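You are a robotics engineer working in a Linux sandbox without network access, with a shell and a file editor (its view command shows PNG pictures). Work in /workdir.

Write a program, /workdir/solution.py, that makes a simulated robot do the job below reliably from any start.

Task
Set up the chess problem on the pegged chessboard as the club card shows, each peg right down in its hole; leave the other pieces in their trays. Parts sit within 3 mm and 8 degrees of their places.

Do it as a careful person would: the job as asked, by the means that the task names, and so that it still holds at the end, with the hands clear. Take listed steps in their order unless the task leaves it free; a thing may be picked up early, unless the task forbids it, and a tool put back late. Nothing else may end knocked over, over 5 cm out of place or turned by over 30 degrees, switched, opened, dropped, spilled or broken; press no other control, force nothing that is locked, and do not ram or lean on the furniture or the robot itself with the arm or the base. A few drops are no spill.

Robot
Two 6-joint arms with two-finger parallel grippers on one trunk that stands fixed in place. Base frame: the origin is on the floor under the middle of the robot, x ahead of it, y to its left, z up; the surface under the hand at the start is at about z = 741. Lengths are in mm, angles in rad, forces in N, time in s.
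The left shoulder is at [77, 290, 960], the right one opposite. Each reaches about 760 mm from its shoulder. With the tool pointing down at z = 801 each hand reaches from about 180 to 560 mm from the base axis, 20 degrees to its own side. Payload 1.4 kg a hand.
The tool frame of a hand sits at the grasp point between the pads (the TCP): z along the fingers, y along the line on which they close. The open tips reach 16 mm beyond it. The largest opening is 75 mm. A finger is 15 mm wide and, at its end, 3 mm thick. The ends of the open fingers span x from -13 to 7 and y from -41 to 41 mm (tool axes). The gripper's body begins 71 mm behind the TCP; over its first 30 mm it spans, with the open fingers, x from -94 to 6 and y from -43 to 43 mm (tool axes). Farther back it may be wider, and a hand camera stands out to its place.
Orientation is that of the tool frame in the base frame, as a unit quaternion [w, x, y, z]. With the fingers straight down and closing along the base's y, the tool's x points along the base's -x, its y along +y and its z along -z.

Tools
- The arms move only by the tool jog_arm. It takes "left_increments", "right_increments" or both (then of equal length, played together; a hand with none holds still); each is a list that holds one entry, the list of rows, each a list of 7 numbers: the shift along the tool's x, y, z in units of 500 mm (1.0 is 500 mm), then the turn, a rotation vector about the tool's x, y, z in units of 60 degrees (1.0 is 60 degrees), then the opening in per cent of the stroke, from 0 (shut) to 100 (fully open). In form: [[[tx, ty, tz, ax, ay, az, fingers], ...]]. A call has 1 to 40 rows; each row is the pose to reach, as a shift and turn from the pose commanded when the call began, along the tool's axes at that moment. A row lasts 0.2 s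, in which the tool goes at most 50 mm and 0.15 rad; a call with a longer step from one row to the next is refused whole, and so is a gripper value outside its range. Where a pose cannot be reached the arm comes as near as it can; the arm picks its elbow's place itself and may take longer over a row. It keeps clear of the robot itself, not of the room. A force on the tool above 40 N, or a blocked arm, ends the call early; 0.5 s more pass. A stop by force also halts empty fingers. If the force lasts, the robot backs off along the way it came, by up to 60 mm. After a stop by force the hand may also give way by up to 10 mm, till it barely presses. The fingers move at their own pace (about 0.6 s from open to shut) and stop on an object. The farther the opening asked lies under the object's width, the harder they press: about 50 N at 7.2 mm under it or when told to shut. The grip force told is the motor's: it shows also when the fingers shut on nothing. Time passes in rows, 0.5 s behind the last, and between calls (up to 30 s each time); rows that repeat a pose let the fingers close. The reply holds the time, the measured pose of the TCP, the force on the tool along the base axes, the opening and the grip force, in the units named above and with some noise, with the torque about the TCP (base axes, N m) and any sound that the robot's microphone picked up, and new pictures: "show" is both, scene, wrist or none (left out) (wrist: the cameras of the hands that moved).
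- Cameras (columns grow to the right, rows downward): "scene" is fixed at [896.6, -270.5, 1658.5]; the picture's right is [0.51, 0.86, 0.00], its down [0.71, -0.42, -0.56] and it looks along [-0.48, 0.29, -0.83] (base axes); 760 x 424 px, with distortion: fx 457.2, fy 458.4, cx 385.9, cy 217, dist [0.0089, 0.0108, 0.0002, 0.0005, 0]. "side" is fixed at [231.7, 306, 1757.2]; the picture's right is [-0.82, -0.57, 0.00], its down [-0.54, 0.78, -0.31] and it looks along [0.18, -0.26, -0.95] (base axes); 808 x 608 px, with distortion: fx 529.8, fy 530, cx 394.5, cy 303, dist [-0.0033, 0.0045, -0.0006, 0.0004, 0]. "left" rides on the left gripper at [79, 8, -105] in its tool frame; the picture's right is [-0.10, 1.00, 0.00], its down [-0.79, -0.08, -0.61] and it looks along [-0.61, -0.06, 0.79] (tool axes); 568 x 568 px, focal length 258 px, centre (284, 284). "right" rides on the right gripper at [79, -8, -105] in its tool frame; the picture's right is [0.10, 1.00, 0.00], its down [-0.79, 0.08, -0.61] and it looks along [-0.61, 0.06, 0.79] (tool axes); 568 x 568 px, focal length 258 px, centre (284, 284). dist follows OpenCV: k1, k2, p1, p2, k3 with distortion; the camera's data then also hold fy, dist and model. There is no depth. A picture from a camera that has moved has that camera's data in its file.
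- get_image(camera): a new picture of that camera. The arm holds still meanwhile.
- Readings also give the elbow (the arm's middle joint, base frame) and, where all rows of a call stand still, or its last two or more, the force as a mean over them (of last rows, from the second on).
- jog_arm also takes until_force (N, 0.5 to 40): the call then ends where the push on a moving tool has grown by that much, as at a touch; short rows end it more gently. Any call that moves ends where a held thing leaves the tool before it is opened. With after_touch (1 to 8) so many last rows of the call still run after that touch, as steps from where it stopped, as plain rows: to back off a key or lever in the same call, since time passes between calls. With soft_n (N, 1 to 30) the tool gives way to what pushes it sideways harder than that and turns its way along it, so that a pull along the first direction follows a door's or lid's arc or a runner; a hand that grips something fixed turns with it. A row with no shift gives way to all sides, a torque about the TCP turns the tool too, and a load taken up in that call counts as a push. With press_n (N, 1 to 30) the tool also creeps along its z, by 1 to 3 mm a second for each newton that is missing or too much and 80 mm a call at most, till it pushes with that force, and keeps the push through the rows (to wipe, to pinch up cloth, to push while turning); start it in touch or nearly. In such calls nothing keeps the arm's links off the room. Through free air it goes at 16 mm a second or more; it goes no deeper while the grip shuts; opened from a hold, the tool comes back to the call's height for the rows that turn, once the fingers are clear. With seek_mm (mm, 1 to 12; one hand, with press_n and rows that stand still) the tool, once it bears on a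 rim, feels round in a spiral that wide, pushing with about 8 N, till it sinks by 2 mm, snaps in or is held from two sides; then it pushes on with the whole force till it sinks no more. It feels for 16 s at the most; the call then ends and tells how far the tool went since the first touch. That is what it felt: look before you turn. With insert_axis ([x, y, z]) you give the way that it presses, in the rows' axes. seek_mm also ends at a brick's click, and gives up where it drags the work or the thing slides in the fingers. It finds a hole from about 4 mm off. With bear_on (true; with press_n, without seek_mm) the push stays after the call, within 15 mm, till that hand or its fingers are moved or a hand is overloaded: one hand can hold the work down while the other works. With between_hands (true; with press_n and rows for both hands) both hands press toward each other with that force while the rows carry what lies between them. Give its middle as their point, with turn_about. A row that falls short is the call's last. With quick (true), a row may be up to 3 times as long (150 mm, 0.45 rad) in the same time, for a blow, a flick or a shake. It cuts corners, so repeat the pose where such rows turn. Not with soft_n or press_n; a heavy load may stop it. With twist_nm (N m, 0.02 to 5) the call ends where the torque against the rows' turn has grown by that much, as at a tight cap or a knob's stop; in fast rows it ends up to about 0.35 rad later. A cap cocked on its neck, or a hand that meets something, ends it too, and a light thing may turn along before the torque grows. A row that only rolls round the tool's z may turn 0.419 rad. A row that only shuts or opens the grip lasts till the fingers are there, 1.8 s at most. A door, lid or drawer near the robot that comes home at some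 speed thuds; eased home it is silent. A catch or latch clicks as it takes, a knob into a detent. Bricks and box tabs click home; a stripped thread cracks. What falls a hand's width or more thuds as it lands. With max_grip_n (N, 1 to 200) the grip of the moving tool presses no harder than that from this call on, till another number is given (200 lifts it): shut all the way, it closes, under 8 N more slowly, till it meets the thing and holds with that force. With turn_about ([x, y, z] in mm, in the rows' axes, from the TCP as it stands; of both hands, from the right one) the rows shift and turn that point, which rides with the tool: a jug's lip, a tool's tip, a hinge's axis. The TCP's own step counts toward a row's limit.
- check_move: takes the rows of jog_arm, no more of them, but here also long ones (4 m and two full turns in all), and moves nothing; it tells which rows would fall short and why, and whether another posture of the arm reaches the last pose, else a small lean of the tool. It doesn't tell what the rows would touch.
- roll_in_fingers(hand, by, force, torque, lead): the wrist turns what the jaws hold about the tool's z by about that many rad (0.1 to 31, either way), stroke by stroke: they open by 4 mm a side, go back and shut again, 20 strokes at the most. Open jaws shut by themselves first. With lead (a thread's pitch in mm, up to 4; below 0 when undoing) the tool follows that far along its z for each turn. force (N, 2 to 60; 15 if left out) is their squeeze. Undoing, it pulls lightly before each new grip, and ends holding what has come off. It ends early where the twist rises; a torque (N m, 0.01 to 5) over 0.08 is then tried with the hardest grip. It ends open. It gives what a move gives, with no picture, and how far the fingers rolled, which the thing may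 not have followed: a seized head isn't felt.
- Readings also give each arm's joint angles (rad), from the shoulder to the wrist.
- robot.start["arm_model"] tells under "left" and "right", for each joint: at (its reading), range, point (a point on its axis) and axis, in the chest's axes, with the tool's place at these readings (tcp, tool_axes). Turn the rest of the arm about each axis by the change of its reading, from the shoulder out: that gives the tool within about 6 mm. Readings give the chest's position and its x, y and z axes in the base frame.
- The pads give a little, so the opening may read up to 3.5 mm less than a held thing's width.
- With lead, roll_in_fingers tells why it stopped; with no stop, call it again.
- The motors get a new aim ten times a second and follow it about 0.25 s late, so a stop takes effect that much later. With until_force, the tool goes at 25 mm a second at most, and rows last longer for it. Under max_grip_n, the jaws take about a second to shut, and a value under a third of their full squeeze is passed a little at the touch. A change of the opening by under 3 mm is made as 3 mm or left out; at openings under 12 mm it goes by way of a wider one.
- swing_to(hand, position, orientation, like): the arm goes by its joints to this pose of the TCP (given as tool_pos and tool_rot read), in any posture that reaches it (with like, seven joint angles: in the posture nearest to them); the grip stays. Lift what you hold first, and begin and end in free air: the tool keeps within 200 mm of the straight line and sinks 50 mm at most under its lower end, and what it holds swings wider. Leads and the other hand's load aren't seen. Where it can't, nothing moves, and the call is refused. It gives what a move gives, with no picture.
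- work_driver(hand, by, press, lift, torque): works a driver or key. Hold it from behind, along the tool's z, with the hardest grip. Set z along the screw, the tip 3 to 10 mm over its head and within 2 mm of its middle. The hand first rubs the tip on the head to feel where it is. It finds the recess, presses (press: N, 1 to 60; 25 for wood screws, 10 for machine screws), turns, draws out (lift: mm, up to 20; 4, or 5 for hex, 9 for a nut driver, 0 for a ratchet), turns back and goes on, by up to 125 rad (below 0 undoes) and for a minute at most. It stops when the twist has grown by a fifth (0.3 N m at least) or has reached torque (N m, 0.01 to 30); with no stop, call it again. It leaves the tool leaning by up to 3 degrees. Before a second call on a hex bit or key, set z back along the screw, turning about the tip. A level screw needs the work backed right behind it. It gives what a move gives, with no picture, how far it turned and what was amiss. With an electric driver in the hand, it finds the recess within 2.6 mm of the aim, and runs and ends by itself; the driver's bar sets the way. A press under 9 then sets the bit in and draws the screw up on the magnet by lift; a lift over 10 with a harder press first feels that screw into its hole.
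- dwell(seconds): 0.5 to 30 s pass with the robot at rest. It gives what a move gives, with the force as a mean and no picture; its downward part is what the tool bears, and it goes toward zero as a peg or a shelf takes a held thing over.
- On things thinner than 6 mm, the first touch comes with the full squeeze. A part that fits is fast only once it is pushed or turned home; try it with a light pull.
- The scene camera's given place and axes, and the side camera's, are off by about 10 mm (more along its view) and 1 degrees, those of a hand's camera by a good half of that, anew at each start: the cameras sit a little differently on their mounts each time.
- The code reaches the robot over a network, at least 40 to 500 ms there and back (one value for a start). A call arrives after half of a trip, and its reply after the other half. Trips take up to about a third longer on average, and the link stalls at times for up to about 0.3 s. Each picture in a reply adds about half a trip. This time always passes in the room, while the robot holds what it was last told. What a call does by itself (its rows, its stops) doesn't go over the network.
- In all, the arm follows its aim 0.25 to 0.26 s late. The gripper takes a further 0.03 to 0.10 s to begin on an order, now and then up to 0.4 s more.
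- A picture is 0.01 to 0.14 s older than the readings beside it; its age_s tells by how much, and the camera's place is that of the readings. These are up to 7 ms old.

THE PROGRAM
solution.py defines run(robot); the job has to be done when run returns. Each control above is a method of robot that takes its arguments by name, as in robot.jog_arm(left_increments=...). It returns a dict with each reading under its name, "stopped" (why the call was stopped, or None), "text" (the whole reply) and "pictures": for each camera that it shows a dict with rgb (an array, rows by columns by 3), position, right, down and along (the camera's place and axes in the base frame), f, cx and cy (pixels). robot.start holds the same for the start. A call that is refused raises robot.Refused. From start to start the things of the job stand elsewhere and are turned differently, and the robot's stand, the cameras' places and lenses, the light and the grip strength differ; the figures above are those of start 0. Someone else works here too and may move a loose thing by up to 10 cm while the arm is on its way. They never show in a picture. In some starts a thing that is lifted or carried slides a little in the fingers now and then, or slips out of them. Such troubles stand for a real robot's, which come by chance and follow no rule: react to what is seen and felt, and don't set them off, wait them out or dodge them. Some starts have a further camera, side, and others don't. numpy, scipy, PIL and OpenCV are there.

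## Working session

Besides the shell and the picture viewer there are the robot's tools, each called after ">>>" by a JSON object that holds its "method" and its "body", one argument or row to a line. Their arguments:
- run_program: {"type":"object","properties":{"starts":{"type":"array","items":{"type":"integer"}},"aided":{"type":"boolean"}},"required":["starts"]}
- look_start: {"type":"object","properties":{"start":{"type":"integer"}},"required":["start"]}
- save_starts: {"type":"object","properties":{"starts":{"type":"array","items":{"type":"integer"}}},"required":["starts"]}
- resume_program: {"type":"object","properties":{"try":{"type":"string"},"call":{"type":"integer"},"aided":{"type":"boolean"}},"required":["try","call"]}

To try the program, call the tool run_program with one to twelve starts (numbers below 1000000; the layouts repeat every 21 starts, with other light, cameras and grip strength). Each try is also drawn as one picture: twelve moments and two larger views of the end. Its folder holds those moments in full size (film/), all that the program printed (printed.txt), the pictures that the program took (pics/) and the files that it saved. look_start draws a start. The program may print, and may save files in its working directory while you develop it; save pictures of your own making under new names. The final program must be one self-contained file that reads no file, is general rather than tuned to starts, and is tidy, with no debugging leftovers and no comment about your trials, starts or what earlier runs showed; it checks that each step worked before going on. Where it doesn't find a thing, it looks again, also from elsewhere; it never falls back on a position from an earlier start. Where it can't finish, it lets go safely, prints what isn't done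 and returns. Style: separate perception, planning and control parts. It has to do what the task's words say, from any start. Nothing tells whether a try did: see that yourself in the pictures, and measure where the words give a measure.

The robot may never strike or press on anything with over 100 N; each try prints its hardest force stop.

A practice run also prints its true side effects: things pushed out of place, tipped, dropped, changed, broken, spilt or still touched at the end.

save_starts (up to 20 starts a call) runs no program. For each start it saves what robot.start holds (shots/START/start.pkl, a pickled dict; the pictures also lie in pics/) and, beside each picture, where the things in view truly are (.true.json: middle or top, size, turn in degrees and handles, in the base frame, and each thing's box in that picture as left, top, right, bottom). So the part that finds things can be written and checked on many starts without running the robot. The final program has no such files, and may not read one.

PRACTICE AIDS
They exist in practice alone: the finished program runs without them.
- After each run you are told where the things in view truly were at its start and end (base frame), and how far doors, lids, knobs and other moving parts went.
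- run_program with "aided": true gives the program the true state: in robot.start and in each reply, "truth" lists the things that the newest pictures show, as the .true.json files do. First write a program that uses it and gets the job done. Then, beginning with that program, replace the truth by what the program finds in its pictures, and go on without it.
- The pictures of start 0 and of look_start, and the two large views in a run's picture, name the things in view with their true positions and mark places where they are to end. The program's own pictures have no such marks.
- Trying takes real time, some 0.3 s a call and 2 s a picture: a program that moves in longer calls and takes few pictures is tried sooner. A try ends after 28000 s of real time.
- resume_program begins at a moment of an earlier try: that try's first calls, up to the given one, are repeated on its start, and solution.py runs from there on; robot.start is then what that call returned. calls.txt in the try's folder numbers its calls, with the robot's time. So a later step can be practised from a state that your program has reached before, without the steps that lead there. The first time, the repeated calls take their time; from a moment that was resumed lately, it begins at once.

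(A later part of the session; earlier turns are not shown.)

```bash
cd /workdir && cat src/j_grasps.py
```

```text
# ======================================================================================
# Planning: grips, and the stops of a piece on its way to its square.
#
# A grip is known by its height on the piece and by its angle: the tool's tilt at which the
# held piece is upright. Far squares are reached only with a large tilt, and a lying piece
# can seldom be taken at such an angle. So it may have to be stood in a spare hole and
# gripped anew there, and before that to be laid down on the table another way round.
# ======================================================================================

GRIP_HEIGHTS = {"king": (54, 41, 26), "queen": (53.5, 40, 26), "bishop": (41, 34, 26),
                "rook": (40, 35, 26), "pawn": (33, 30, 27), "knight": (35, 30, 25)}
GRIP_ANGLES = np.arange(-160, 161, 4) * DEG
GRIP_DEPTHS = {11.0: 0.0, 7.0: 0.03, 5.5: 0.1, 4.0: 0.3}  # From the fingertips, with their risks.
LEEWAYS = {9.0: 0.0, 6.0: 0.15, 3.5: 0.5}  # Between each open pad and the piece, with their risks.
MOST_LEAN = 25 * DEG


def lean_risk(shape, lean):
    """The risk of setting a leaning peg into its hole and letting it swing upright in the fingers."""
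    most = MOST_LEAN if shape.round else MOST_LEAN / 2
    return 1.2 * shortfall(-np.abs(lean), -most, -3 * DEG)


def pad_points(axes, depth):
    """Where on the pads (tool frame) to hold a piece: near their lowest corner."""
    inset = min(depth, 8.0)
    x = np.interp(axes[..., 2, 0], [-0.35, 0.35], [6.3 - inset, -4.9 + 0.42 * inset])
    return np.multiply.outer(x, EX) + (FINGERTIP - depth) * UP


def beyond_pad(points):
    """How far points (tool frame) lie outside the pads' outline."""
    x, z = points[..., 0], points[..., 2] - FINGERTIP
    return np.maximum(np.maximum(z, x - 6.3), 0.69 * z - 0.72 * (x + 4.9))


def resting_axes(piece):
    """The piece's axes; if it lies, rolled so that y is level."""
    if piece.upright:
        return piece.frame[:3, :3]
    across = unit(np.cross(UP, piece.axis) + 1e-6 * piece.frame[:3, 1])
    return np.c_[np.cross(across, piece.axis), across, piece.axis]


def standing_in(piece, hole):
    heading = bearing(piece.frame[:3, 0]) if piece.upright else 0.0
    return replace(piece, frame=pose(about(UP, heading), hole - PEG_LENGTH * UP))


def lying_at(piece, spot, heading):
    axes = about(UP, heading) @ about(EY, piece.shape.resting_tilt) @ about(UP, np.pi / 2)
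    frame = pose(axes, spot - axes[:, 2] * piece.shape.length / 2)
    return replace(piece, frame=shifted(frame, UP * (spot[2] - out_of(frame, piece.shape.corners)[:, 2].min())))


@dataclass
class Hold:
    """A way for a hand to take a piece."""
    hand: str
    tool: np.ndarray  # In the piece's frame.
    height: float
    opening: float


class Holds:
    """For one hand and one pose of a piece: the safest tool pose for each grip, and its risk.
    A piece that is only thought to be there may be turned about its axis at will."""

    def __init__(self, room, piece, real):
        self.room, self.piece, self.real = room, piece, real
        self.heights = GRIP_HEIGHTS[piece.shape.kind]
        self.risk = np.full((len(self.heights), len(GRIP_ANGLES)), np.inf)
        self.tools, self.openings = np.zeros(self.risk.shape + (4, 4)), np.zeros(self.risk.shape)
        if norm(level(piece.middle - shoulder(room.hand))) < 760:
            for row, skew in itertools.product(range(len(self.heights)), (0, 15, -15, 30, -30, 45, -45)):
                if skew == 0 or (real and not piece.upright):
                    self._try(row, skew * DEG)

    def _orientations(self, skew):
        """Tool axes with the fingers pointing downward, each with its column, roll and risk."""
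        rolls, risks = np.arange(0, 360, 12) * DEG, np.zeros(30)
        if not self.piece.upright:
            aside = np.array([0, 7, -7, 14, -14] if self.real else [0]) * DEG
            rolls, risks = np.r_[aside, aside + np.pi], np.tile(0.8 * (aside / (14 * DEG))**2, 2)
        which, columns = np.indices((len(rolls), len(GRIP_ANGLES))).reshape(2, -1)
        axes = resting_axes(self.piece) @ about(EX, skew) @ facing(rolls[which], GRIP_ANGLES[columns])
        risks = risks[which] + (skew / (30 * DEG))**2
        if self.real and not self.piece.shape.round:
            off_flank = np.arccos(np.abs(unit(level(axes[:, :, 1] @ self.piece.frame[:3, :3]))[:, 1]).clip(0, 1))
            risks += np.interp(off_flank / DEG, [0, 25, 45, 70, 90], [0, 0.15, 1.0, 0.4, 0.3])
        downward = axes[:, 2, 2] < -0.5
        return axes[downward], columns[downward], risks[downward]

    def _try(self, row, skew):
        piece, height = self.piece, self.heights[row]
        axes, columns, risks = self._orientations(skew)
        width = piece.shape.width_at(height)
        for depth, depth_risk in GRIP_DEPTHS.items():
            tools = pose(axes, piece.at(height) - (axes @ pad_points(axes, depth)[..., None])[..., 0])
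            foot = carried(inverse(tools), piece.at([15.0])) + np.cross(piece.axis @ axes, EY)[:, None] * [[-6], [6]]
            basic = risks + 0.3 * row + depth_risk + shortfall(beyond_pad(foot).min(1), 0.5, 2.5)
            basic += self.room.posture_risk(tools, 10 if piece.upright else 40)
            for leeway, leeway_risk in LEEWAYS.items():
                opening = width / np.cos(skew) + 24 * abs(np.tan(skew)) + 2 * leeway
                self._rate(row, columns, tools, basic + leeway_risk, opening, width)

    def _rate(self, row, columns, tools, basic, opening, width):
        """Enters the tool poses that beat their column's best, trying the likeliest first."""
        order = np.lexsort((basic, columns))
        ranks = np.arange(len(order)) - np.searchsorted(columns[order], columns[order])
        for batch in (order[ranks < 2], order[ranks >= 2]):
            batch = batch[basic[batch] < self.risk[row, columns[batch]] - 0.02]
            tips = carried(tools[batch], lattice([-4.9, 6.3], np.array([-1, 1]) * (opening / 2 + 3), [FINGERTIP]))
            batch = batch[self.room.scene.ground_gap(tips).min(1) > 0]
            if len(batch):
                fingers = hand_balls(self.room.hand, opening)[:2 * len(FINGER)]
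                leeway = (self.piece.gap(carried(tools[batch], fingers)) - fingers[:, 3]).min(1)
                risks = basic[batch] + 0.3 * shortfall(leeway, 1.5, 4.0)
                risks += self.room.risk(tools[batch], hand_balls(self.room.hand, opening + 2.5, width))
                for k, risk in zip(batch, risks):
                    if risk < self.risk[row, columns[k]]:
                        cell = row, columns[k]
                        self.risk[cell], self.tools[cell], self.openings[cell] = risk, tools[k], opening

    @cached_property
    def putting_risk(self):
        """The risk of bringing the piece into this pose, for each grip that it comes in."""
        risk = self.risk - 0.3 * np.arange(len(self.heights))[:, None]
        if self.piece.upright:
            risk[0] = (risk[0] + lean_risk(self.piece.shape, GRIP_ANGLES[:, None] - GRIP_ANGLES)).min(1)
        return risk

    def hold(self, cell):
        return Hold(self.room.hand, inverse(self.piece.frame) @ self.tools[cell], self.heights[cell[0]],
                    self.openings[cell])


@dataclass
class Route:
    """The next move of a piece, to a hole or onto the table, and the risk of its whole way."""
    risk: float = np.inf
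    hold: Hold = None
    stop: Piece = None


class Router:
    """Finds the safest way of one piece to a hole, with up to two stops between."""

    MOVE_RISK = 1.0

    def __init__(self, scene, eyes, piece, ignore=()):
        self.scene, self.piece, self.tables = scene, piece, {}
        self.rooms = {eye.hand: Room(scene, eye, parked(OTHER[eye.hand]), [piece, *ignore]) for eye in eyes}

    def holds(self, stop, hand):
        if (stop, hand) not in self.tables:
            self.tables[stop, hand] = Holds(self.rooms[hand], stop, stop is self.piece)
        return self.tables[stop, hand]

    @property
    def taking_risk(self):
        return min(self.holds(self.piece, hand).risk.min() for hand in HANDS)

    def onward(self, start, goals):
        """The best move from one pose to any of some others, each given with the risk left there."""
        best = Route()
        for hand, (goal, rest) in itertools.product(HANDS, sorted(goals.items(), key=lambda entry: entry[1])):
            taking = self.holds(start, hand)
            if taking.risk.min() + self.MOVE_RISK + rest < best.risk:
                risks = taking.risk + self.holds(goal, hand).putting_risk + self.MOVE_RISK + rest
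                if risks.min() < best.risk:
                    best = Route(risks.min(), taking.hold(np.unravel_index(risks.argmin(), risks.shape)), goal)
        return best

    def _is_free(self, spot, radius):
        return all(norm(level(other.middle - spot)) > radius for other in self.rooms["left"].pieces)

    @cached_property
    def spare_holes(self):
        """The piece stood in some free holes along the board's near edge."""
        holes = sorted(map(self.scene.board.hole, SQUARES), key=lambda hole: hole @ self.scene.board.away)[:8]
        holes = np.array(sorted(holes, key=lambda hole: hole[1]))[[0, 2, 5, 7]]
        holes = np.vstack([holes, holes + 2 * SQUARE * self.scene.board.away])
        return [standing_in(self.piece, hole) for hole in holes if self._is_free(hole, 50)]

    @cached_property
    def table_spots(self):
        """The piece laid on the table in front of the board, in several places and directions."""
        board = self.scene.board
        spots = [board.frame[:3, 3] - (BOARD_HALF + 85) * board.away + aside * np.cross(UP, board.away)
                 for aside in (-70, 70)]
        return [lying_at(self.piece, spot, heading * DEG) for spot in spots if self._is_free(spot, 85)
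                for heading in range(0, 360, 30)]

    def route_to(self, goals):
        """The best route to any of some poses."""
        goals = dict.fromkeys(goals, 0.0)
        best = self.onward(self.piece, goals)
        least = self.taking_risk + 2 * self.MOVE_RISK
        for stops in (self.spare_holes, self.table_spots):
            if best.risk > least:
                goals.update({stop: self.onward(stop, goals).risk for stop in stops if stop not in goals})
                best = self.onward(self.piece, goals)
            least += 0.7
        return best


@dataclass
class Shove:
    """A push with the shut fingers that brings a lying piece to where it can be taken."""
    risk: float = np.inf
    hold: Hold = None
    stroke: np.ndarray = None


def shoved(piece, height, stroke):
    """A lying piece after a sideways push: near an end, it swings round its other end."""
    ends = PEG_LENGTH + 3, GRIP_HEIGHTS[piece.shape.kind][0]
    if ends[0] < height < ends[1]:
        return replace(piece, frame=shifted(piece.frame, stroke))
    pivot = piece.at(sum(ends) - height)
    lever = level(piece.at(height) - pivot)
    return piece.moved(np.r_[0, 0, 0, turn_of(aligning(lever, lever + stroke))], pivot)


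def plan_push(room, piece, height, stroke):
    """The risk and the start pose of the safest push against a lying piece."""
    heading, tilt = lattice(np.arange(0, 360, 15), np.arange(-16, 49, 8))[:, :2].T * DEG
    axes, balls, way = facing(bearing(stroke) + heading, tilt), hand_balls(room.hand, 0.0), unit(stroke)
    body = out_of(piece.frame, piece.shape.filling[np.abs(piece.shape.filling[:, 2] - height) < 4])
    offsets, best = carried(pose(axes), balls), (np.inf, None)
    bottom = (offsets[..., 2] - balls[:, 3]).min(1)
    for overlap, shallow in ((9.0, 0.0), (6.0, 0.1), (4.0, 0.3), (2.5, 0.8)):
        low = offsets[..., 2] - balls[:, 3] < bottom[:, None] + overlap + 3
        front = np.where(low, offsets @ way + balls[:, 3], -np.inf).max(1)
        aside = level(axes @ [0.7, 0, FINGERTIP])
        aside -= np.outer(aside @ way, way)
        back = ((body - piece.at(height)) @ way).min() - front - 5
        tools = pose(axes, level(piece.at(height)) - aside + np.outer(back, way)
                     + np.outer(body[:, 2].max() - overlap - bottom, UP))
        along = [shifted(tools, share * (stroke + 5 * way)) for share in (0, 0.5, 1)]
        risks = shallow + np.max([room.posture_risk(poses, 40) + room.risk(poses, balls) for poses in along], axis=0)
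        risks += 0.3 * shortfall((piece.gap(carried(tools, balls)) - balls[:, 3]).min(1), 1.0, 3.5)
        if risks.min() < best[0]:
            best = risks.min(), tools[risks.argmin()]
    return best


def plan_shove(rooms, piece):
    """The shove after which a lying piece is most safely taken; its risk includes that."""
    best, head = Shove(), GRIP_HEIGHTS[piece.shape.kind][0]
    heights = PEG_LENGTH + 3, PEG_LENGTH + 0.3 * head, head
    for room, height, side, length in itertools.product(rooms, heights, (1, -1), (10, 18, 32)):
        stroke = side * length * resting_axes(piece)[:, 1]
        after = shoved(piece, height, stroke)
        before, body = (out_of(each.frame, piece.shape.filling[::7]) for each in (piece, after))
        sunk = min(room.scene.ground_gap(before).min(), 0) - room.scene.ground_gap(body).min()
        if sunk < 1.5 and room.piece_gap(body, 0.0).min() > 12 and norm(piece.middle - shoulder(room.hand)) < 780:
            risk, tool = plan_push(room, piece, height, stroke)
            if risk < best.risk:
                risk += min(Holds(room, after, True).risk.min(), 5 - length / 20)
            if risk < best.risk:
                best = Shove(risk, Hold(room.hand, inverse(piece.frame) @ tool, height, 0.0), stroke + 5 * unit(stroke))
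    return best


# ======================================================================================
# Planning: putting down a held piece. `grip` is the piece as it lies in the tool's frame.
# ======================================================================================

def orientations(in_tool, in_world, count):
    """Tool axes, all round, that bring a direction in the tool onto one in the world."""
    return about(in_world, np.arange(count) * 2 * np.pi / count) @ aligning(in_tool, in_world)


def plan_entry(room, grip, height, width, hole, near=None):
    """The safest tool pose with the peg's tip at a hole's mouth, and the opening to let go with.
    The tool keeps these axes till the piece is home. None if there is no such pose."""
    best, least = None, np.inf
    tip, pivot, leans = grip.at(0.0), grip.at(height), np.arange(-28, 29, 4) * DEG
    for lean in sorted(leans, key=abs):
        axes = orientations(about(EY, lean) @ grip.axis, UP, 45)
        entry, home = pose(axes, hole - axes @ tip), pose(axes, hole + (height - PEG_LENGTH) * UP - axes @ pivot)
        basic = np.minimum(lean_risk(grip.shape, lean), 2.0) + abs(lean) + np.maximum(
            room.posture_risk(entry, 3), room.posture_risk(home, 10))
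        if near is not None:
            basic += angle_between(axes[:, :, 1], near[:3, 1])
        load = placed(grip.frame, grip.shape.balls)
        basic += shortfall((room.piece_gap(carried(entry, load), load[:, 3]) - load[:, 3]).min(1), 0, 6)
        for leeway, leeway_risk in ((6.0, 0.0), (3.5, 0.3)):
            fit, opening = np.flatnonzero(basic + leeway_risk < least), width + 2 * leeway
            if len(fit):
                risks = basic[fit] + leeway_risk + np.maximum(
                    room.risk(shifted(entry[fit], -3 * UP), hand_balls(room.hand, width)),
                    room.risk(home[fit], hand_balls(room.hand, width, opening)))
                if risks.min() < least:
                    best, least = (entry[fit[risks.argmin()]], opening), risks.min()
    return best


def plan_laying(room, grip, width, stops):
    """The safest tool pose that lays the held piece down like one of some stops, or None."""
    balls, tools, risks = hand_balls(room.hand, width, width + 12), [], []
    for stop, pitch in itertools.product(stops, np.array([0, 6, -6, 14, -14, 30, -30]) * DEG):
        axes = orientations(grip.axis, about(resting_axes(stop)[:, 1], pitch) @ stop.axis, 90)
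        axes = axes[(np.abs(axes[:, 2, 1]) < 0.1) & (axes[:, 2, 2] < 0)]
        lowest = (axes[:, 2] @ out_of(grip.frame, grip.shape.corners).T).min(1)
        drop = np.maximum(lowest - (axes[:, 2] @ balls[:, :3].T - balls[:, 3]).min(1) + 0.7, 0)
        tools.extend(pose(axes, level(stop.middle - axes @ grip.middle) + np.outer(TABLE + drop - lowest, UP)))
        risks.extend(0.15 * drop + 3 * abs(pitch))
    if not tools:
        return None
    tools = np.array(tools)
    risks += room.posture_risk(tools, 40) + room.risk(tools, balls)
    return tools[risks.argmin()] if np.isfinite(risks.min()) else None
```

```bash
cd /workdir && cat src/m_handling.py src/n_job.py dev/trace.py
```

```text
# ======================================================================================
# Control: handling a piece.
# ======================================================================================

class Handler:
    """Handles one piece with one hand. At a hole, the other hand's camera helps."""

    FIRM_GRIP, LOOSE_GRIP = 24.0, 6.0
    # How far a piece may be from where it is expected: along, then about three axes.
    AT_REST = np.array([2.0, 2.0, 1.2, 1.5 * DEG, 1.5 * DEG, 3 * DEG])
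    NEWLY_GRIPPED = np.array([2.5, 1.0, 2.5, 3 * DEG, 6 * DEG, 3 * DEG])

    def __init__(self, crew, piece, hold):
        self.crew, self.scene, self.piece, self.hold = crew, crew.scene, piece, hold
        self.hand, self.arm = hold.hand, crew.arms[hold.hand]
        self.grip = None  # While the piece is held: the piece as it lies in the tool's frame.

    def _aim_at_piece(self):
        """Looks at the resting piece; returns the tool pose for the hold."""
        view = self.crew.look(self.hand, self.piece.middle)
        spot = self.piece.at(self.hold.height)
        seen, agreement = Tracker(self.scene, [view], self.piece).follow(self.piece, spot, np.eye(3), self.AT_REST)
        if self.scene.lose_vanished([view], spot) or agreement < Tracker.GOOD_FIT:
            raise Setback(f"things round the {self.piece} aren't where they were")
        return shifted(self.piece.frame @ self.hold.tool, seen.at(self.hold.height) - spot)

    def _reach(self):
        """Brings the hand down to the hold in stages, looking at each; returns the way back up."""
        goal = self.piece.frame @ self.hold.tool
        up = unit(UP - goal[:3, 1] * goal[2, 1])
        top = out_of(self.piece.frame, self.piece.shape.corners)[:, 2].max()
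        clear = up * (top + 11 - out_of(goal, FINGERTIP * UP)[2])
        self.crew.park(OTHER[self.hand])
        self.crew.travel(self.hand, shifted(goal, clear + 30 * up), self.hold.opening, 20.0)
        self.arm.glide(shifted(self._aim_at_piece(), clear))
        goal = self._aim_at_piece()
        self.arm.settle(goal[:3, 3] + clear - 3 * up, tolerance=(1.0, 1.0, 3.0))
        self.arm.nudge(goal[:3, 3] + up - self.arm.tool[:3, 3], 4.0)
        tolerance = np.array([1.2, 1.2, 2.0 if self.piece.upright else 0.9])
        for leniency in (1.2, 1.6, 2.5):
            self.arm.settle(goal[:3, 3], tolerance=tolerance, tries=3)
            goal = self._aim_at_piece()
            if norm((goal[:3, 3] - self.arm.tool[:3, 3]) / tolerance) < leniency:
                return clear
        raise Setback(f"the fingers don't get down to the {self.piece}")

    def shove(self, stroke):
        clear = self._reach()
        end = self.arm.tool[:3, 3] + stroke
        self.arm.nudge(stroke, 2.0)
        self.arm.settle(end, tolerance=(2.5, 2.5, 5.0), tries=2)
        self.arm.nudge(clear + 20 * UP - 3 * unit(stroke), 6.0)

    def pick(self):
        self._reach()
        self.arm.set_fingers(0.0, max_grip_n=self.FIRM_GRIP)
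        self.scene.pieces.remove(self.piece)
        grip = replace(self.piece, frame=inverse(self.hold.tool))
        turn = turn_of(aligning(grip.axis, grip.axis * [1, 0, 1]))
        self.grip = grip.moved(np.r_[0, 0, 0, turn], grip.at(self.hold.height))
        self._check_fingers()
        self.arm.nudge(16 * UP, 4.0)
        self.arm.nudge(14 * UP, 7.0)
        self._measure([self.crew.look(self.hand, self.piece.middle)])

    @property
    def held(self):
        """The held piece, where it is now."""
        return replace(self.grip, frame=self.arm.tool @ self.grip.frame)

    def _check_fingers(self):
        if self.arm.opening < 4:
            raise Setback(f"the {self.piece} isn't in the fingers")

    def _measure(self, views, doubt=1.0):
        """Measures how the piece lies in the fingers; the first view is this hand's."""
        self._check_fingers()
        held, tool = self.held, views[0].tool
        spreads = self.NEWLY_GRIPPED * (1 if held.shape.round else np.array([1, 1.5, 1, 2.5, 1, 2.5]))
        tracker = Tracker(self.scene, views, held)
        seen, agreement = max((tracker.follow(held, held.at(self.hold.height), tool[:3, :3], factor * spreads)
                               for factor in (doubt, 2.0)), key=lambda found: found[1])
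        if agreement < tracker.GOOD_FIT:
            raise Setback(f"the {self.piece} isn't seen in the fingers")
        self.grip = replace(seen, frame=inverse(self.arm.tool) @ seen.frame)

    def _carry(self, tool):
        self.crew.travel(self.hand, tool, margin=16.0, load=placed(self.grip.frame, self.grip.shape.balls))
        self._check_fingers()

    def _let_go(self, opening):
        """Opens the fingers and takes them up, clear of the piece."""
        self.piece.frame, self.grip = self.held.frame, None
        self.scene.pieces.append(self.piece)
        self.arm.set_fingers(opening)
        self.arm.nudge(42 * UP, 5.0)

    def lay_down(self, stops):
        tool = plan_laying(self.crew.room(self.hand), self.grip, self.arm.opening, stops)
        if tool is None:
            raise Setback(f"there is no way to lay the {self.piece} down")
        self._carry(shifted(tool, 45 * UP))
        self.crew.look(self.hand, tool[:3, 3])
        self.arm.glide(shifted(tool, 3 * UP))
        self.arm.settle(tool[:3, 3], tolerance=(4.0, 4.0, 1.0), tries=3)
        self._let_go(self.arm.opening + 12)

    def _plan_entry(self, hole, near=None):
        room = Room(self.scene, self.arm.eye, parked(OTHER[self.hand]))
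        plan = plan_entry(room, self.grip, self.hold.height, self.arm.opening, hole, near)
        if plan is None:
            raise Setback(f"the {self.piece} can't be set in as it is held")
        return plan

    def _watch(self, hole):
        """Measures the held piece with both cameras; returns where its peg's tip is from the hole."""
        self._measure([self.crew.look(hand, hole) for hand in (self.hand, OTHER[self.hand])], 0.6)
        return self.held.at(0.0) - hole

    def _come_over(self, hole):
        """Brings the peg over a hole and the other camera beside it; returns the opening to let go with."""
        entry, _ = self._plan_entry(hole)
        self._carry(shifted(entry, 32 * UP))
        self._measure([self.crew.look(self.hand, hole)])
        entry, _ = self._plan_entry(hole, entry)
        self.arm.glide(shifted(entry, 15 * UP))
        lookout = best_lookout(self.crew.room(OTHER[self.hand]), replace(self.grip, frame=entry @ self.grip.frame),
                               (entry @ self.arm.eye.mount)[:3, 3], placed(entry, hand_balls(self.hand, self.arm.opening)))
        if lookout is None:
            raise Setback("the other camera has no sight of the hole")
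        self.crew.travel(OTHER[self.hand], lookout)
        self._watch(hole)
        entry, opening = self._plan_entry(hole, entry)
        self.arm.glide(shifted(entry, 6 * UP), 4.0)
        return opening

    def _lower_tip(self, hole, depth):
        """Lowers the peg's tip to a depth in the hole, or till it is held up."""
        for _ in range(4):
            miss = hole - depth * UP - self.held.at(0.0)
            if miss[2] > -0.7:
                break
            self.arm.nudge(miss * [0.5, 0.5, 1.0], 2.0)

    def _enter(self, hole):
        """Aims the peg, sets its tip into the hole and stands the piece up; tells if the peg is in."""
        for _ in range(3):
            self.arm.settle(hole + 3 * UP, self.grip.at(0.0), (0.6, 0.6, 2.0))
            if norm(self._watch(hole)[:2]) < 1.1:
                break
        for _ in range(3):
            lean = angle_between(self.held.axis, UP)
            self._lower_tip(hole, np.interp(lean / DEG, [5, 10, 25], [6.5, 5.0, 3.5]))
            tip = self._watch(hole)
            if tip[2] > -1.5 or norm(tip[:2]) > 3.0:
                return False
            if angle_between(self.held.axis, UP) < 5 * DEG:
                return True
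            self._stand_up(hole)
        return False

    def _stand_up(self, hole):
        """With the peg's tip in the hole, leads the piece upright; it swings in the loosened grip."""
        self.arm.set_fingers(0.0, max_grip_n=self.LOOSE_GRIP)
        pivot, tip = self.grip.at(self.hold.height), hole - 3.5 * UP
        for axis in (unit(self.held.axis + UP), UP):
            self.arm.settle(tip + self.hold.height * axis, pivot, (1.5, 1.5, 2.0), 3)
        upright = into(self.arm.tool, tip)
        self.grip = self.grip.moved(np.r_[0, 0, 0, turn_of(aligning(self.grip.axis, pivot - upright))], pivot)

    def set_in(self, hole):
        """Sets the held piece right down in a hole, lets go and checks that it sits there."""
        opening = self._come_over(hole)
        for _ in range(5):
            if self._enter(hole):
                break
            self.arm.nudge((5 - min(self.held.at(0.0)[2] - hole[2], 0)) * UP)
        else:
            raise Setback(f"the peg of the {self.piece} doesn't go in")
        self._lower_tip(hole, PEG_LENGTH)
        self._let_go(opening)
        views = [self.crew.look(hand, hole) for hand in HANDS]
        home = standing_in(self.piece, hole)
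        seen, agreement = Tracker(self.scene, views, home).follow(home, hole, np.eye(3), self.AT_REST * [0.5, 0.5, 2, 2, 2, 5])
        if agreement < Tracker.GOOD_FIT or not seen.sits_in(hole):
            self.scene.lose(self.piece)
            raise Setback(f"the {self.piece} isn't seen sitting in its hole")
        self.piece.frame = standing_in(seen, hole).frame

    def recover(self, stops):
        """After a setback: gets the hand clear and lays down what it still holds."""
        if self.grip is not None and self.arm.opening < 4:
            self.piece.frame, self.grip = self.held.frame, None
            self.scene.lose(self.piece)
        if self.arm.tool[2, 3] < TABLE + OVER_ANY_PIECE:
            self.arm.nudge(25 * UP, 5.0)
        self.crew.park(OTHER[self.hand])
        if self.grip is not None:
            self.lay_down(stops)
# ======================================================================================
# Control: the job.
# ======================================================================================

class Job:
    """Fills the card's squares, far ones first, and looks again after every setback."""

    MOST_STEPS = 14  # For one square.

    def __init__(self, robot):
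        self.crew = Crew(robot)
        self.scene, self.problem, self.steps = self.crew.scene, {}, {}

    def _occupant(self, square):
        """The right piece if it sits on its square, else None."""
        hole = self.scene.board.hole(square)
        return next((piece for piece in self.scene.pieces
                     if piece.name == self.problem[square] and piece.sits_in(hole)), None)

    def open_squares(self):
        squares = [square for square in self.problem if self._occupant(square) is None]
        return sorted(squares, key=lambda square: -self.scene.board.hole(square)[0])

    def _candidates(self, square):
        placed_well = [self._occupant(other) for other in self.problem]
        return [piece for piece in self.scene.pieces if piece.name == self.problem[square] and piece not in placed_well]

    def _router(self, piece, ignore=()):
        return Router(self.scene, [arm.eye for arm in self.crew.arms.values()], piece, ignore)

    def _search_for(self, square):
        """Looks for a piece for a square: where it was last seen, then all over the table."""
        for piece in [lost for lost in self.scene.lost if lost.name == self.problem[square]]:
            self.crew.examine(piece, (-50, -15, 20, 55), 170)
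        board = self.scene.board
        fronts = [pose(about(UP, -np.pi / 2), board.frame[:3, 3] + [-240, aside, 0]) for aside in (-200, 200)]
        for frame in [tray.frame for tray in self.scene.trays] + [board.frame] + fronts:
            if not self._candidates(square):
                self.crew.survey(frame, True, (50 - 5 * (self.steps[square] % 4)) * DEG)
        if not self._candidates(square):
            self.steps[square] += self.MOST_STEPS // 3
            raise Setback(f"the {' '.join(self.problem[square])} isn't found")

    def _handle(self, router, plan):
        """Carries out a route's next move, or a shove."""
        handler = Handler(self.crew, router.piece, plan.hold)
        try:
            if isinstance(plan, Shove):
                handler.shove(plan.stroke)
                return
            handler.pick()
            if plan.stop.upright:
                handler.set_in(plan.stop.at(PEG_LENGTH))
            else:
                handler.lay_down([plan.stop])
        except Setback:
            handler.recover(router.table_spots)
            raise

    def _make_way(self, router):
        """For a piece that is hard to take: moves a needed neighbour that is in the way to a spare
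        hole, or shoves the piece. Tells if it did either."""
        piece = router.piece
        needed = [other for square in self.open_squares() for other in self._candidates(square) if other is not piece]
        for other in needed:
            if norm(other.middle - piece.middle) < 200 and self._router(piece, [other]).taking_risk + 1.2 < router.taking_risk:
                its_router = self._router(other)
                route = its_router.route_to(its_router.spare_holes)
                if route.hold is not None:
                    self._handle(its_router, route)
                    return True
        shove = Shove() if piece.upright else plan_shove(router.rooms.values(), piece)
        if shove.risk + 0.6 < router.taking_risk:
            self._handle(router, shove)
            return True
        return False

    def _advance(self, square):
        """Takes a piece one move nearer to a square."""
        hole = self.scene.board.hole(square)
        if not self._candidates(square):
            self._search_for(square)
            return
        piece = min(self._candidates(square), key=lambda piece: norm(piece.middle - hole) - 150 * piece.upright)
        if not self.scene.is_seated(piece):
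            self.crew.examine(piece)
            if piece not in self.scene.pieces:
                return
        router = self._router(piece)
        if router.taking_risk < 1.6 or not self._make_way(router):
            route = router.route_to([standing_in(piece, hole)])
            if route.hold is None:
                self.steps[square] += self.MOST_STEPS // 3
                raise Setback(f"there is no way for the {piece} to {square}")
            self._handle(router, route)

    def prepare(self):
        self.crew.find_furniture()
        self.problem = dict(PROBLEM)
        self.steps = dict.fromkeys(self.problem, 0)
        for tray in sorted(self.scene.trays, key=lambda tray: tray.frame[1, 3]):
            self.crew.survey(tray.frame, True)

    def work(self):
        while True:
            square = next((square for square in self.open_squares() if self.steps[square] < self.MOST_STEPS), None)
            if square is None:
                return
            self.steps[square] += 1
            try:
                self._advance(square)
            except Setback as setback:
                print(f"Looking again, as {setback}.")
PROBLEM={'g1':('white','king'),'d5':('white','queen'),'h6':('white','knight'),'g2':('white','pawn'),'h8':('black','king'),'e8':('black','rook'),'g7':('black','pawn'),'h7':('black','pawn')}
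CUR={};STAT=[]
def _wrap(cls,name,before=None,after=None):
    f=getattr(cls,name)
    def g(s,*a,**k):
        if before:before(s,*a,**k)
        r=f(s,*a,**k)
        if after:after(s,r,*a,**k)
        return r
    setattr(cls,name,g)
def _tr(p):
    ts=[t for k,t in TRUTH.items() if k.startswith(f'{p.colour} pegged {p.shape.kind}')]
    if not ts or 'pegged chessboard' not in TRUTH:return ''
    S=CUR['job'].scene;t=min(ts,key=lambda t:norm(to_world(S,t['centre'])-p.middle))
    return f"| truth d{p.middle-to_world(S,t['centre'])} tilt {t['tilt']} @{t['call']}"
def _pd(p): return f"{p} {p.middle} tilt {angle_between(p.axis,UP)/DEG:.0f} head {bearing(p.axis)/DEG:.0f} {_tr(p)}"
def _td(T): return f"{T[:3,3]} tilt {-np.arcsin(T[2,0])/DEG:.0f} head {bearing(-T[:3,0])/DEG:.0f} roll {np.arcsin(T[2,1])/DEG:.0f}"
def _tag(t):
    def f(s,*a,**k):TAG[0]=t
    return f
def _loc0(s,v,lm):CUR['T']=v.tool
def _loc(s,r,v,lm):
    d=twist_between(CUR['T'],v.tool)
    if not r or norm(d[:3])>5:note('   locate',v.hand[0],TAG[0],r,d*[1,1,1,57,57,57])
_wrap(Eye,'locate',_loc0,_loc)
def _fol(s,r,piece,pivot,axes,spreads):
    record('fit',views=[v.n for v in s.free],piece=(*piece.name,r[0].frame),prior=piece.frame,pivot=pivot,axes=axes,spreads=spreads,agree=r[1],others=[(*p.name,p.frame) for p in s.scene.pieces]);CUR.setdefault('ag',[]).append(f'{r[1]:.2f}')
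_wrap(Tracker,'follow',None,_fol)
def _ag():return '/'.join(CUR.pop('ag',[]))
_wrap(Handler,'_aim_at_piece',_tag('aim'),lambda s,r:note('  aim',_ag(),'shift',r[:3,3]-(s.piece.frame@s.hold.tool)[:3,3],'togo',r[:3,3]-s.arm.tool[:3,3],'lead',s.arm.command[:3,3]-s.arm.reading[:3,3]))
def _m0(s,*a,**k):CUR['g']=s.grip
def _m(s,r,*a,**k):
    g=CUR['g'];h=s.hold.height;note('  held',_ag(),'open',s.arm.opening,'pivot',s.grip.at(h),'gamma %.0f out %.0f'%(np.arctan2(-s.grip.axis[0],-s.grip.axis[2])/DEG,s.grip.axis[1]/DEG),'dtip',s.grip.at(0)-g.at(0),'tilt %.0f'%(angle_between(s.held.axis,UP)/DEG),('tip %s'%(s.held.at(0)-CUR['hole'])) if TAG[0]=='set' else '',_tr(s.held))
_wrap(Handler,'_measure',_m0,_m)
def _si(s,hole):TAG[0]='set';CUR['hole']=hole
_wrap(Handler,'set_in',_si,lambda s,r,h:note('  seated',_ag(),_pd(s.piece)))
_wrap(Handler,'_come_over',None,lambda s,r,h:note('  over',_td(s.arm.tool)))
_wrap(Handler,'_enter',None,lambda s,r,h:r or (note('  ENTER FAILED'),STAT.append('miss')))
_wrap(Handler,'_stand_up',lambda s,h:note('  stand up'))
_wrap(Handler,'lay_down',_tag('lay'),lambda s,r,st:note('  laid',_pd(s.piece)))
_wrap(Handler,'recover',lambda s,*a:note('  RECOVER',_ag(),_sys.exc_info()[1]))
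_wrap(Crew,'examine',_tag('examine'));_wrap(Crew,'survey',_tag('survey'))
_wrap(Crew,'find_furniture',_tag('over'),lambda s,r:record('scene',board=s.scene.board.frame,trays=[t.frame for t in s.scene.trays]))
_wrap(Scene,'lose',lambda s,p:note('  LOSE',TAG[0],_pd(p)))
def _s0(s,views,spots,*a,**k):
    CUR['known']=list(s.pieces)
    if s.lost:record('search',views=[v.n for v in views],spots=spots,pieces=[(*p.name,p.frame) for p in s.pieces],lost=[(*p.name,p.frame) for p in s.lost])
_wrap(Scene,'search',_s0,lambda s,r,*a,**k:[note('  found',_pd(p)) for p in s.pieces if p not in CUR['known']])
def _h0(s,router,plan):
    p=router.piece;T=p.frame@plan.hold.tool;k='S' if isinstance(plan,Shove) else 'H' if plan.stop.upright else 'T';STAT.append(k)
    note(' PLAN',k,_pd(p),f'risk {plan.risk:.1f}',plan.hold.hand,'s',plan.hold.height,f'open {plan.hold.opening:.0f}',_td(T),f'skew {np.arcsin(T[:3,1]@p.axis)/DEG:.0f}','pad',into(T,p.at(plan.hold.height)),'to',plan.stroke if k=='S' else plan.stop.middle)
_wrap(Job,'_handle',_h0)
import sys as _sys
def _a0(s,sq):
    note('ADVANCE',sq,s.steps[sq],f'cpu {_time.process_time()-CUR["t0"]:.0f}');flush_views()
    if s.steps[sq]==1:STAT.append(sq+':')
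    snapshot(s.crew,str(_N[0]),problem=s.problem,steps=dict(s.steps),lost=[(*p.name,p.frame) for p in s.scene.lost])
    if STAT.count('!')>=LIMIT:raise RuntimeError('too many setbacks')
_wrap(Job,'_advance',_a0)
def _sb(s,msg):Exception.__init__(s,msg);note('SETBACK',msg);STAT.append('!')
Setback.__init__=_sb
_wrap(Job,'__init__',lambda s,r:CUR.update(job=s))
LIMIT=6;RESUME=None
def run(robot):
    robot=Proxy(robot);CUR['t0']=_time.process_time();del STAT[:]
    try:
        if RESUME:
            job=CUR['job']=Job.__new__(Job);job.crew,x=restore(robot,RESUME);job.scene=job.crew.scene;job.problem=x['problem'];job.steps=x['steps'];job.scene.lost=[Piece(a,SHAPES[k],f) for a,k,f in x['lost']]
        else:
            job=Job(robot);job.prepare()
        job.work();print('open',job.open_squares())
        for h in HANDS:job.crew.park(h)
    except Exception: print(_tb.format_exc()[-300:]);note(_tb.format_exc())
    print(*STAT,f'cpu {_time.process_time()-CUR["t0"]:.0f}');flush_views();record('truth',truth=TRUTH)
```

```bash
cd /workdir && cat dev/hook.py; cat dev/lib.py; cat dev/common.py; cat dev/show.py
```

```text
# ---- development hooks ----
import pickle as _pk, time as _time, traceback as _tb
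np.set_printoptions(precision=1, suppress=True, linewidth=200)
_LOG = None; _TXT = None; TRUTH = {}; _N = [0]; _PENDING = []
def note(*a):
    print(f'[{_N[0]}]', *a, file=_TXT, flush=True)
def record(kind, **d):
    _pk.dump(dict(kind=kind, call=_N[0], **d), _LOG); _LOG.flush()
def flush_views():
    while _PENDING:
        v = _PENDING.pop(0)
        record('view', n=v.n, rgb=v.rgb, f=v.focal, hand=v.hand, reading=v.reading, opening=v.opening, tool=v.tool, mount=v.mount,
               located=v.located, tag=v.tag, truth=v.truth, mask=np.packbits(v.unmasked>0) if 'unmasked' in vars(v) else None)
class Proxy:
    def __init__(s, robot):
        global _LOG, _TXT
        _LOG = open('log.pk', 'wb'); _TXT = open('notes.txt', 'w'); _N[0] = 0; TRUTH.clear(); del _PENDING[:]
        s.r = robot; s.start = robot.start; s.Refused = robot.Refused; s.seen(robot.start); s.last = robot.start
    def seen(s, r):
        for t in r.get('truth') or []:
            k = t['name']
            if k == 'black pegged pawn':
                both = [u for u in r['truth'] if u['name'] == k]
                ks = [k + '0', k + '1']
                d = [norm(np.subtract(TRUTH[x]['centre'], t['centre'])) if x in TRUTH else 15 for x in ks]
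                k = ks[[u is t for u in both].index(True)] if len(both) == 2 else ks[int(np.argmin(d))]
            TRUTH[k] = dict(t, call=_N[0])
    def __getattr__(s, name):
        def call(**kw):
            if len(_PENDING) > 12: flush_views()
            r = getattr(s.r, name)(**kw); _N[0] += 1; s.seen(r); s.last = r
            record('call', name=name, kw=kw, reply={k: v for k, v in r.items() if k != 'pictures'})
            return r
        return call
TAG = ['']
_look = Arm.look
def _look2(s):
    v = _look(s); v.n = _N[0]; v.tag = TAG[0]; v.truth = s.robot.last.get('truth'); _PENDING.append(v); return v
Arm.look = _look2
def true_frame(t):
    return pose(about(UP, t['yaw'] * DEG), [*t['centre'][:2], t['foot_top_z'][0]])
def to_world(scene, centre):
    "truth point -> my world, through the nearest landmark"
    names = [n for n in ('pegged chessboard', 'white chessmen tray', 'black chessmen tray') if n in TRUTH]
    n = min(names, key=lambda n: norm(np.subtract(TRUTH[n]['centre'], centre)))
    F = scene.board.frame if 'board' in n else sorted(scene.trays, key=lambda t: t.frame[1, 3])['white' in n].frame
    return out_of(F @ inverse(true_frame(TRUTH[n])), centre)
def snapshot(c, name, **extra):
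    flush_views(); S = c.scene
    st = dict(board=S.board.frame, trays=[t.frame for t in S.trays], pieces=[(p.colour, p.shape.kind, p.frame) for p in S.pieces], truth=dict(TRUTH), extra=extra, n=_N[0],
              arms={h: dict(command=a.command, aim=a.aim, reading=a.reading, opening=a.opening, mount=a.eye.mount, given=a.eye.given_mount,
                            err={k: v for k, v in vars(a.eye.errors).items()}) for h, a in c.arms.items()})
    _pk.dump(st, open(f'state_{name}.pk', 'wb'))
def restore(robot, path, cls=None):
    st = _pk.load(open('/workdir/runs/' + path + '.pk', 'rb')); cls = cls or Crew; c = cls.__new__(cls); S = c.scene = Scene()
    S.board = Board(st['board']); S.trays = [Tray(f) for f in st['trays']]; S.pieces = [Piece(a, SHAPES[k], f) for a, k, f in st['pieces']]
    TRUTH.update(st['truth']); c.arms = {}; _N[0] = st['n']
    for h, d in st['arms'].items():
        a = c.arms[h] = Arm.__new__(Arm); a.robot = robot; a.hand = h
        a.command, a.aim, a.reading, a.opening = d['command'], d['aim'], d['reading'], d['opening']; a.force = np.zeros(3)
        e = a.eye = Eye.__new__(Eye); e.hand = h; e.mount = d['mount']; e.given_mount = d['given']; e.errors = ArmErrors(h); vars(e.errors).update(d['err'])
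    record('scene', board=S.board.frame, trays=[t.frame for t in S.trays])
    return c, st['extra']
import glob,pickle,time,sys,os
for _f in sorted(glob.glob('/workdir/src/[a-z]_*.py')): exec(compile(open(_f).read(),_f,'exec'))
from common import load,truth,save,grid
np.set_printoptions(precision=2,suppress=True,linewidth=200)
def rd(l,h):
    T=tool_at(h,np.delete(np.array(l[h+'_joint angles'],float),2));T[:3,3]=l[h+'_tool_pos'];return T
def mkview(l,h,mount=None,err=None):
    p=l['pictures'][h];T=rd(l,h)
    if mount is None: mount=inverse(T)@pose(rotation(turn_of(np.array([p['right'],p['down'],p['along']]).T)),p['position'])
    return View(p,h,T,l[h+'_grip_width'],T if err is None else err.true_pose(T),mount)
def records(run):
    out=[]
    with open(f'/workdir/runs/{run}/log.pk','rb') as f:
        while True:
            try: out.append(pickle.load(f))
            except (EOFError,pickle.UnpicklingError): return out
def views_of(R):
    V=[]
    for r in R:
        if r['kind']=='view':
            v=View(dict(rgb=r['rgb'],f=r['f'],cx=r['rgb'].shape[1]/2,cy=r['rgb'].shape[0]/2),r['hand'],r['reading'],r['opening'],r['tool'],r['mount'])
            if r.get('mask') is not None:v.unmasked=np.unpackbits(r['mask']).reshape(v.rgb.shape[:2])
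            v.tag=r['tag'];v.n=r['n'];v.located=r['located'];v.truth=r['truth'];V.append(v)
    return V
def scene_of(R):
    r=[r for r in R if r['kind']=='scene'][0];S=Scene();S.board=Board(r['board']);S.trays=sorted([Tray(f) for f in r['trays']],key=lambda t:t.frame[1,3]);return S
def true_frame(t): return pose(about(UP, t['yaw'] * DEG), [*t['centre'][:2], t['foot_top_z'][0]])
def furniture_truth(R):
    T={}
    for r in R:
        for t in (r.get('reply') or {}).get('truth') or []:
            if 'chessboard' in t['name'] or 'chessmen' in t['name']:T.setdefault(t['name'],t)
    return T
def to_world(scene,T,centre):
    names = [n for n in ('pegged chessboard', 'white chessmen tray', 'black chessmen tray') if n in T]
    n = min(names, key=lambda n: norm(np.subtract(T[n]['centre'], centre)))
    F = scene.board.frame if 'board' in n else scene.trays['white' in n].frame
    return out_of(F @ inverse(true_frame(T[n])), centre)
def gam(im,g=.7): return (255*(np.clip(im,0,255)/255)**g).astype('u1')
def crop(v,c,pieces=(),half=45,size=200,ev=None):
    u=v.project(c);h=half*v.focal/max(into(v.camera,c)[2],30);z=size/2/h;M=np.array([[z,0,size/2-z*u[0]],[0,z,size/2-z*u[1]]])
    src=gam(v.rgb) if ev is None else np.dstack([(127+127*v.evidence[ev]).astype('u1')]*3)
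    im=cv2.warpAffine(src,M,(size,size),flags=cv2.INTER_CUBIC)
    for p in pieces:
        for a in v.project(p.outline(v)[0])*z+M[:,2]:cv2.circle(im,tuple(a.round().astype(int).tolist()),0,(0,255,0) if ev is None else (255,0,0),-1)
    return im
import json,pickle,glob,numpy as np,cv2
def load(s): return pickle.load(open(f'/workdir/shots/{s}/start.pkl','rb'))
def truth(s):
    out={}
    for f in glob.glob(f'/workdir/shots/{s}/pics/*.true.json'):
        for t in json.load(open(f))['things']:
            out[(t['name'],tuple(t.get('centre',t.get('top'))))]=t
    return sorted(out.values(),key=lambda t:t['name'])
def save(name,rgb): cv2.imwrite('/workdir/v/'+name,np.ascontiguousarray(rgb[...,::-1]) if rgb.ndim==3 else rgb)
def grid(ims,n,size=None):
    if size is None: size=(max(i.shape[1] for i in ims),max(i.shape[0] for i in ims))
    ims=[cv2.resize(i,size) for i in ims]
    while len(ims)%n: ims.append(np.zeros_like(ims[0]))
    return np.vstack([np.hstack(ims[i:i+n]) for i in range(0,len(ims),n)])
def proj(p,X):
    X=np.asarray(X,float); d=X-np.array(p['position'])
    x=d@np.array(p['right']);y=d@np.array(p['down']);z=d@np.array(p['along'])
    x=x/z;y=y/z
    if 'dist' in p:
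        k1,k2,p1,p2,k3=p['dist'];r=x*x+y*y;g=1+k1*r+k2*r*r+k3*r**3
        x,y=x*g+2*p1*x*y+p2*(r+2*x*x),y*g+p1*(r+2*y*y)+2*p2*x*y
    return np.stack([p['cx']+p['f']*x,p['cy']+p.get('fy',p['f'])*y],-1)
def ortho(p,x0,x1,y0,y1,z,res):
    xs=np.arange(x1,x0,-res);ys=np.arange(y1,y0,-res)
    X=np.stack(list(np.meshgrid(xs,ys,indexing='ij'))+[np.full((len(xs),len(ys)),z)],-1)
    uv=proj(p,X).astype(np.float32)
    return cv2.remap(p['rgb'],uv[...,0],uv[...,1],cv2.INTER_CUBIC)
"show.py run [first last] : all views, with fitted pieces"
from lib import *
run=sys.argv[1];R=records(run);V=views_of(R)
if len(sys.argv)>2:V=[v for v in V if int(sys.argv[2])<=v.n<=int(sys.argv[3])]
ims=[]
for v in V:
    im=gam(v.rgb).copy()
    for r in R:
        if r['kind']=='fit' and v.n in r['views']:
            p=Piece(r['piece'][0],SHAPES[r['piece'][1]],r['piece'][2])
            for a in v.project(p.outline(v)[0])[::2]:cv2.circle(im,tuple(a.round().astype(int).tolist()),1,(0,255,0),-1)
    cv2.putText(im,f'{v.n} {v.hand[0]} {v.tag}',(5,25),0,.9,(255,255,0),2);ims.append(im)
n=min(5,int(np.ceil(np.sqrt(len(ims)*1.3))));s=min(568,1500//n);save('show.png',grid(ims,n,(s,s)))
```

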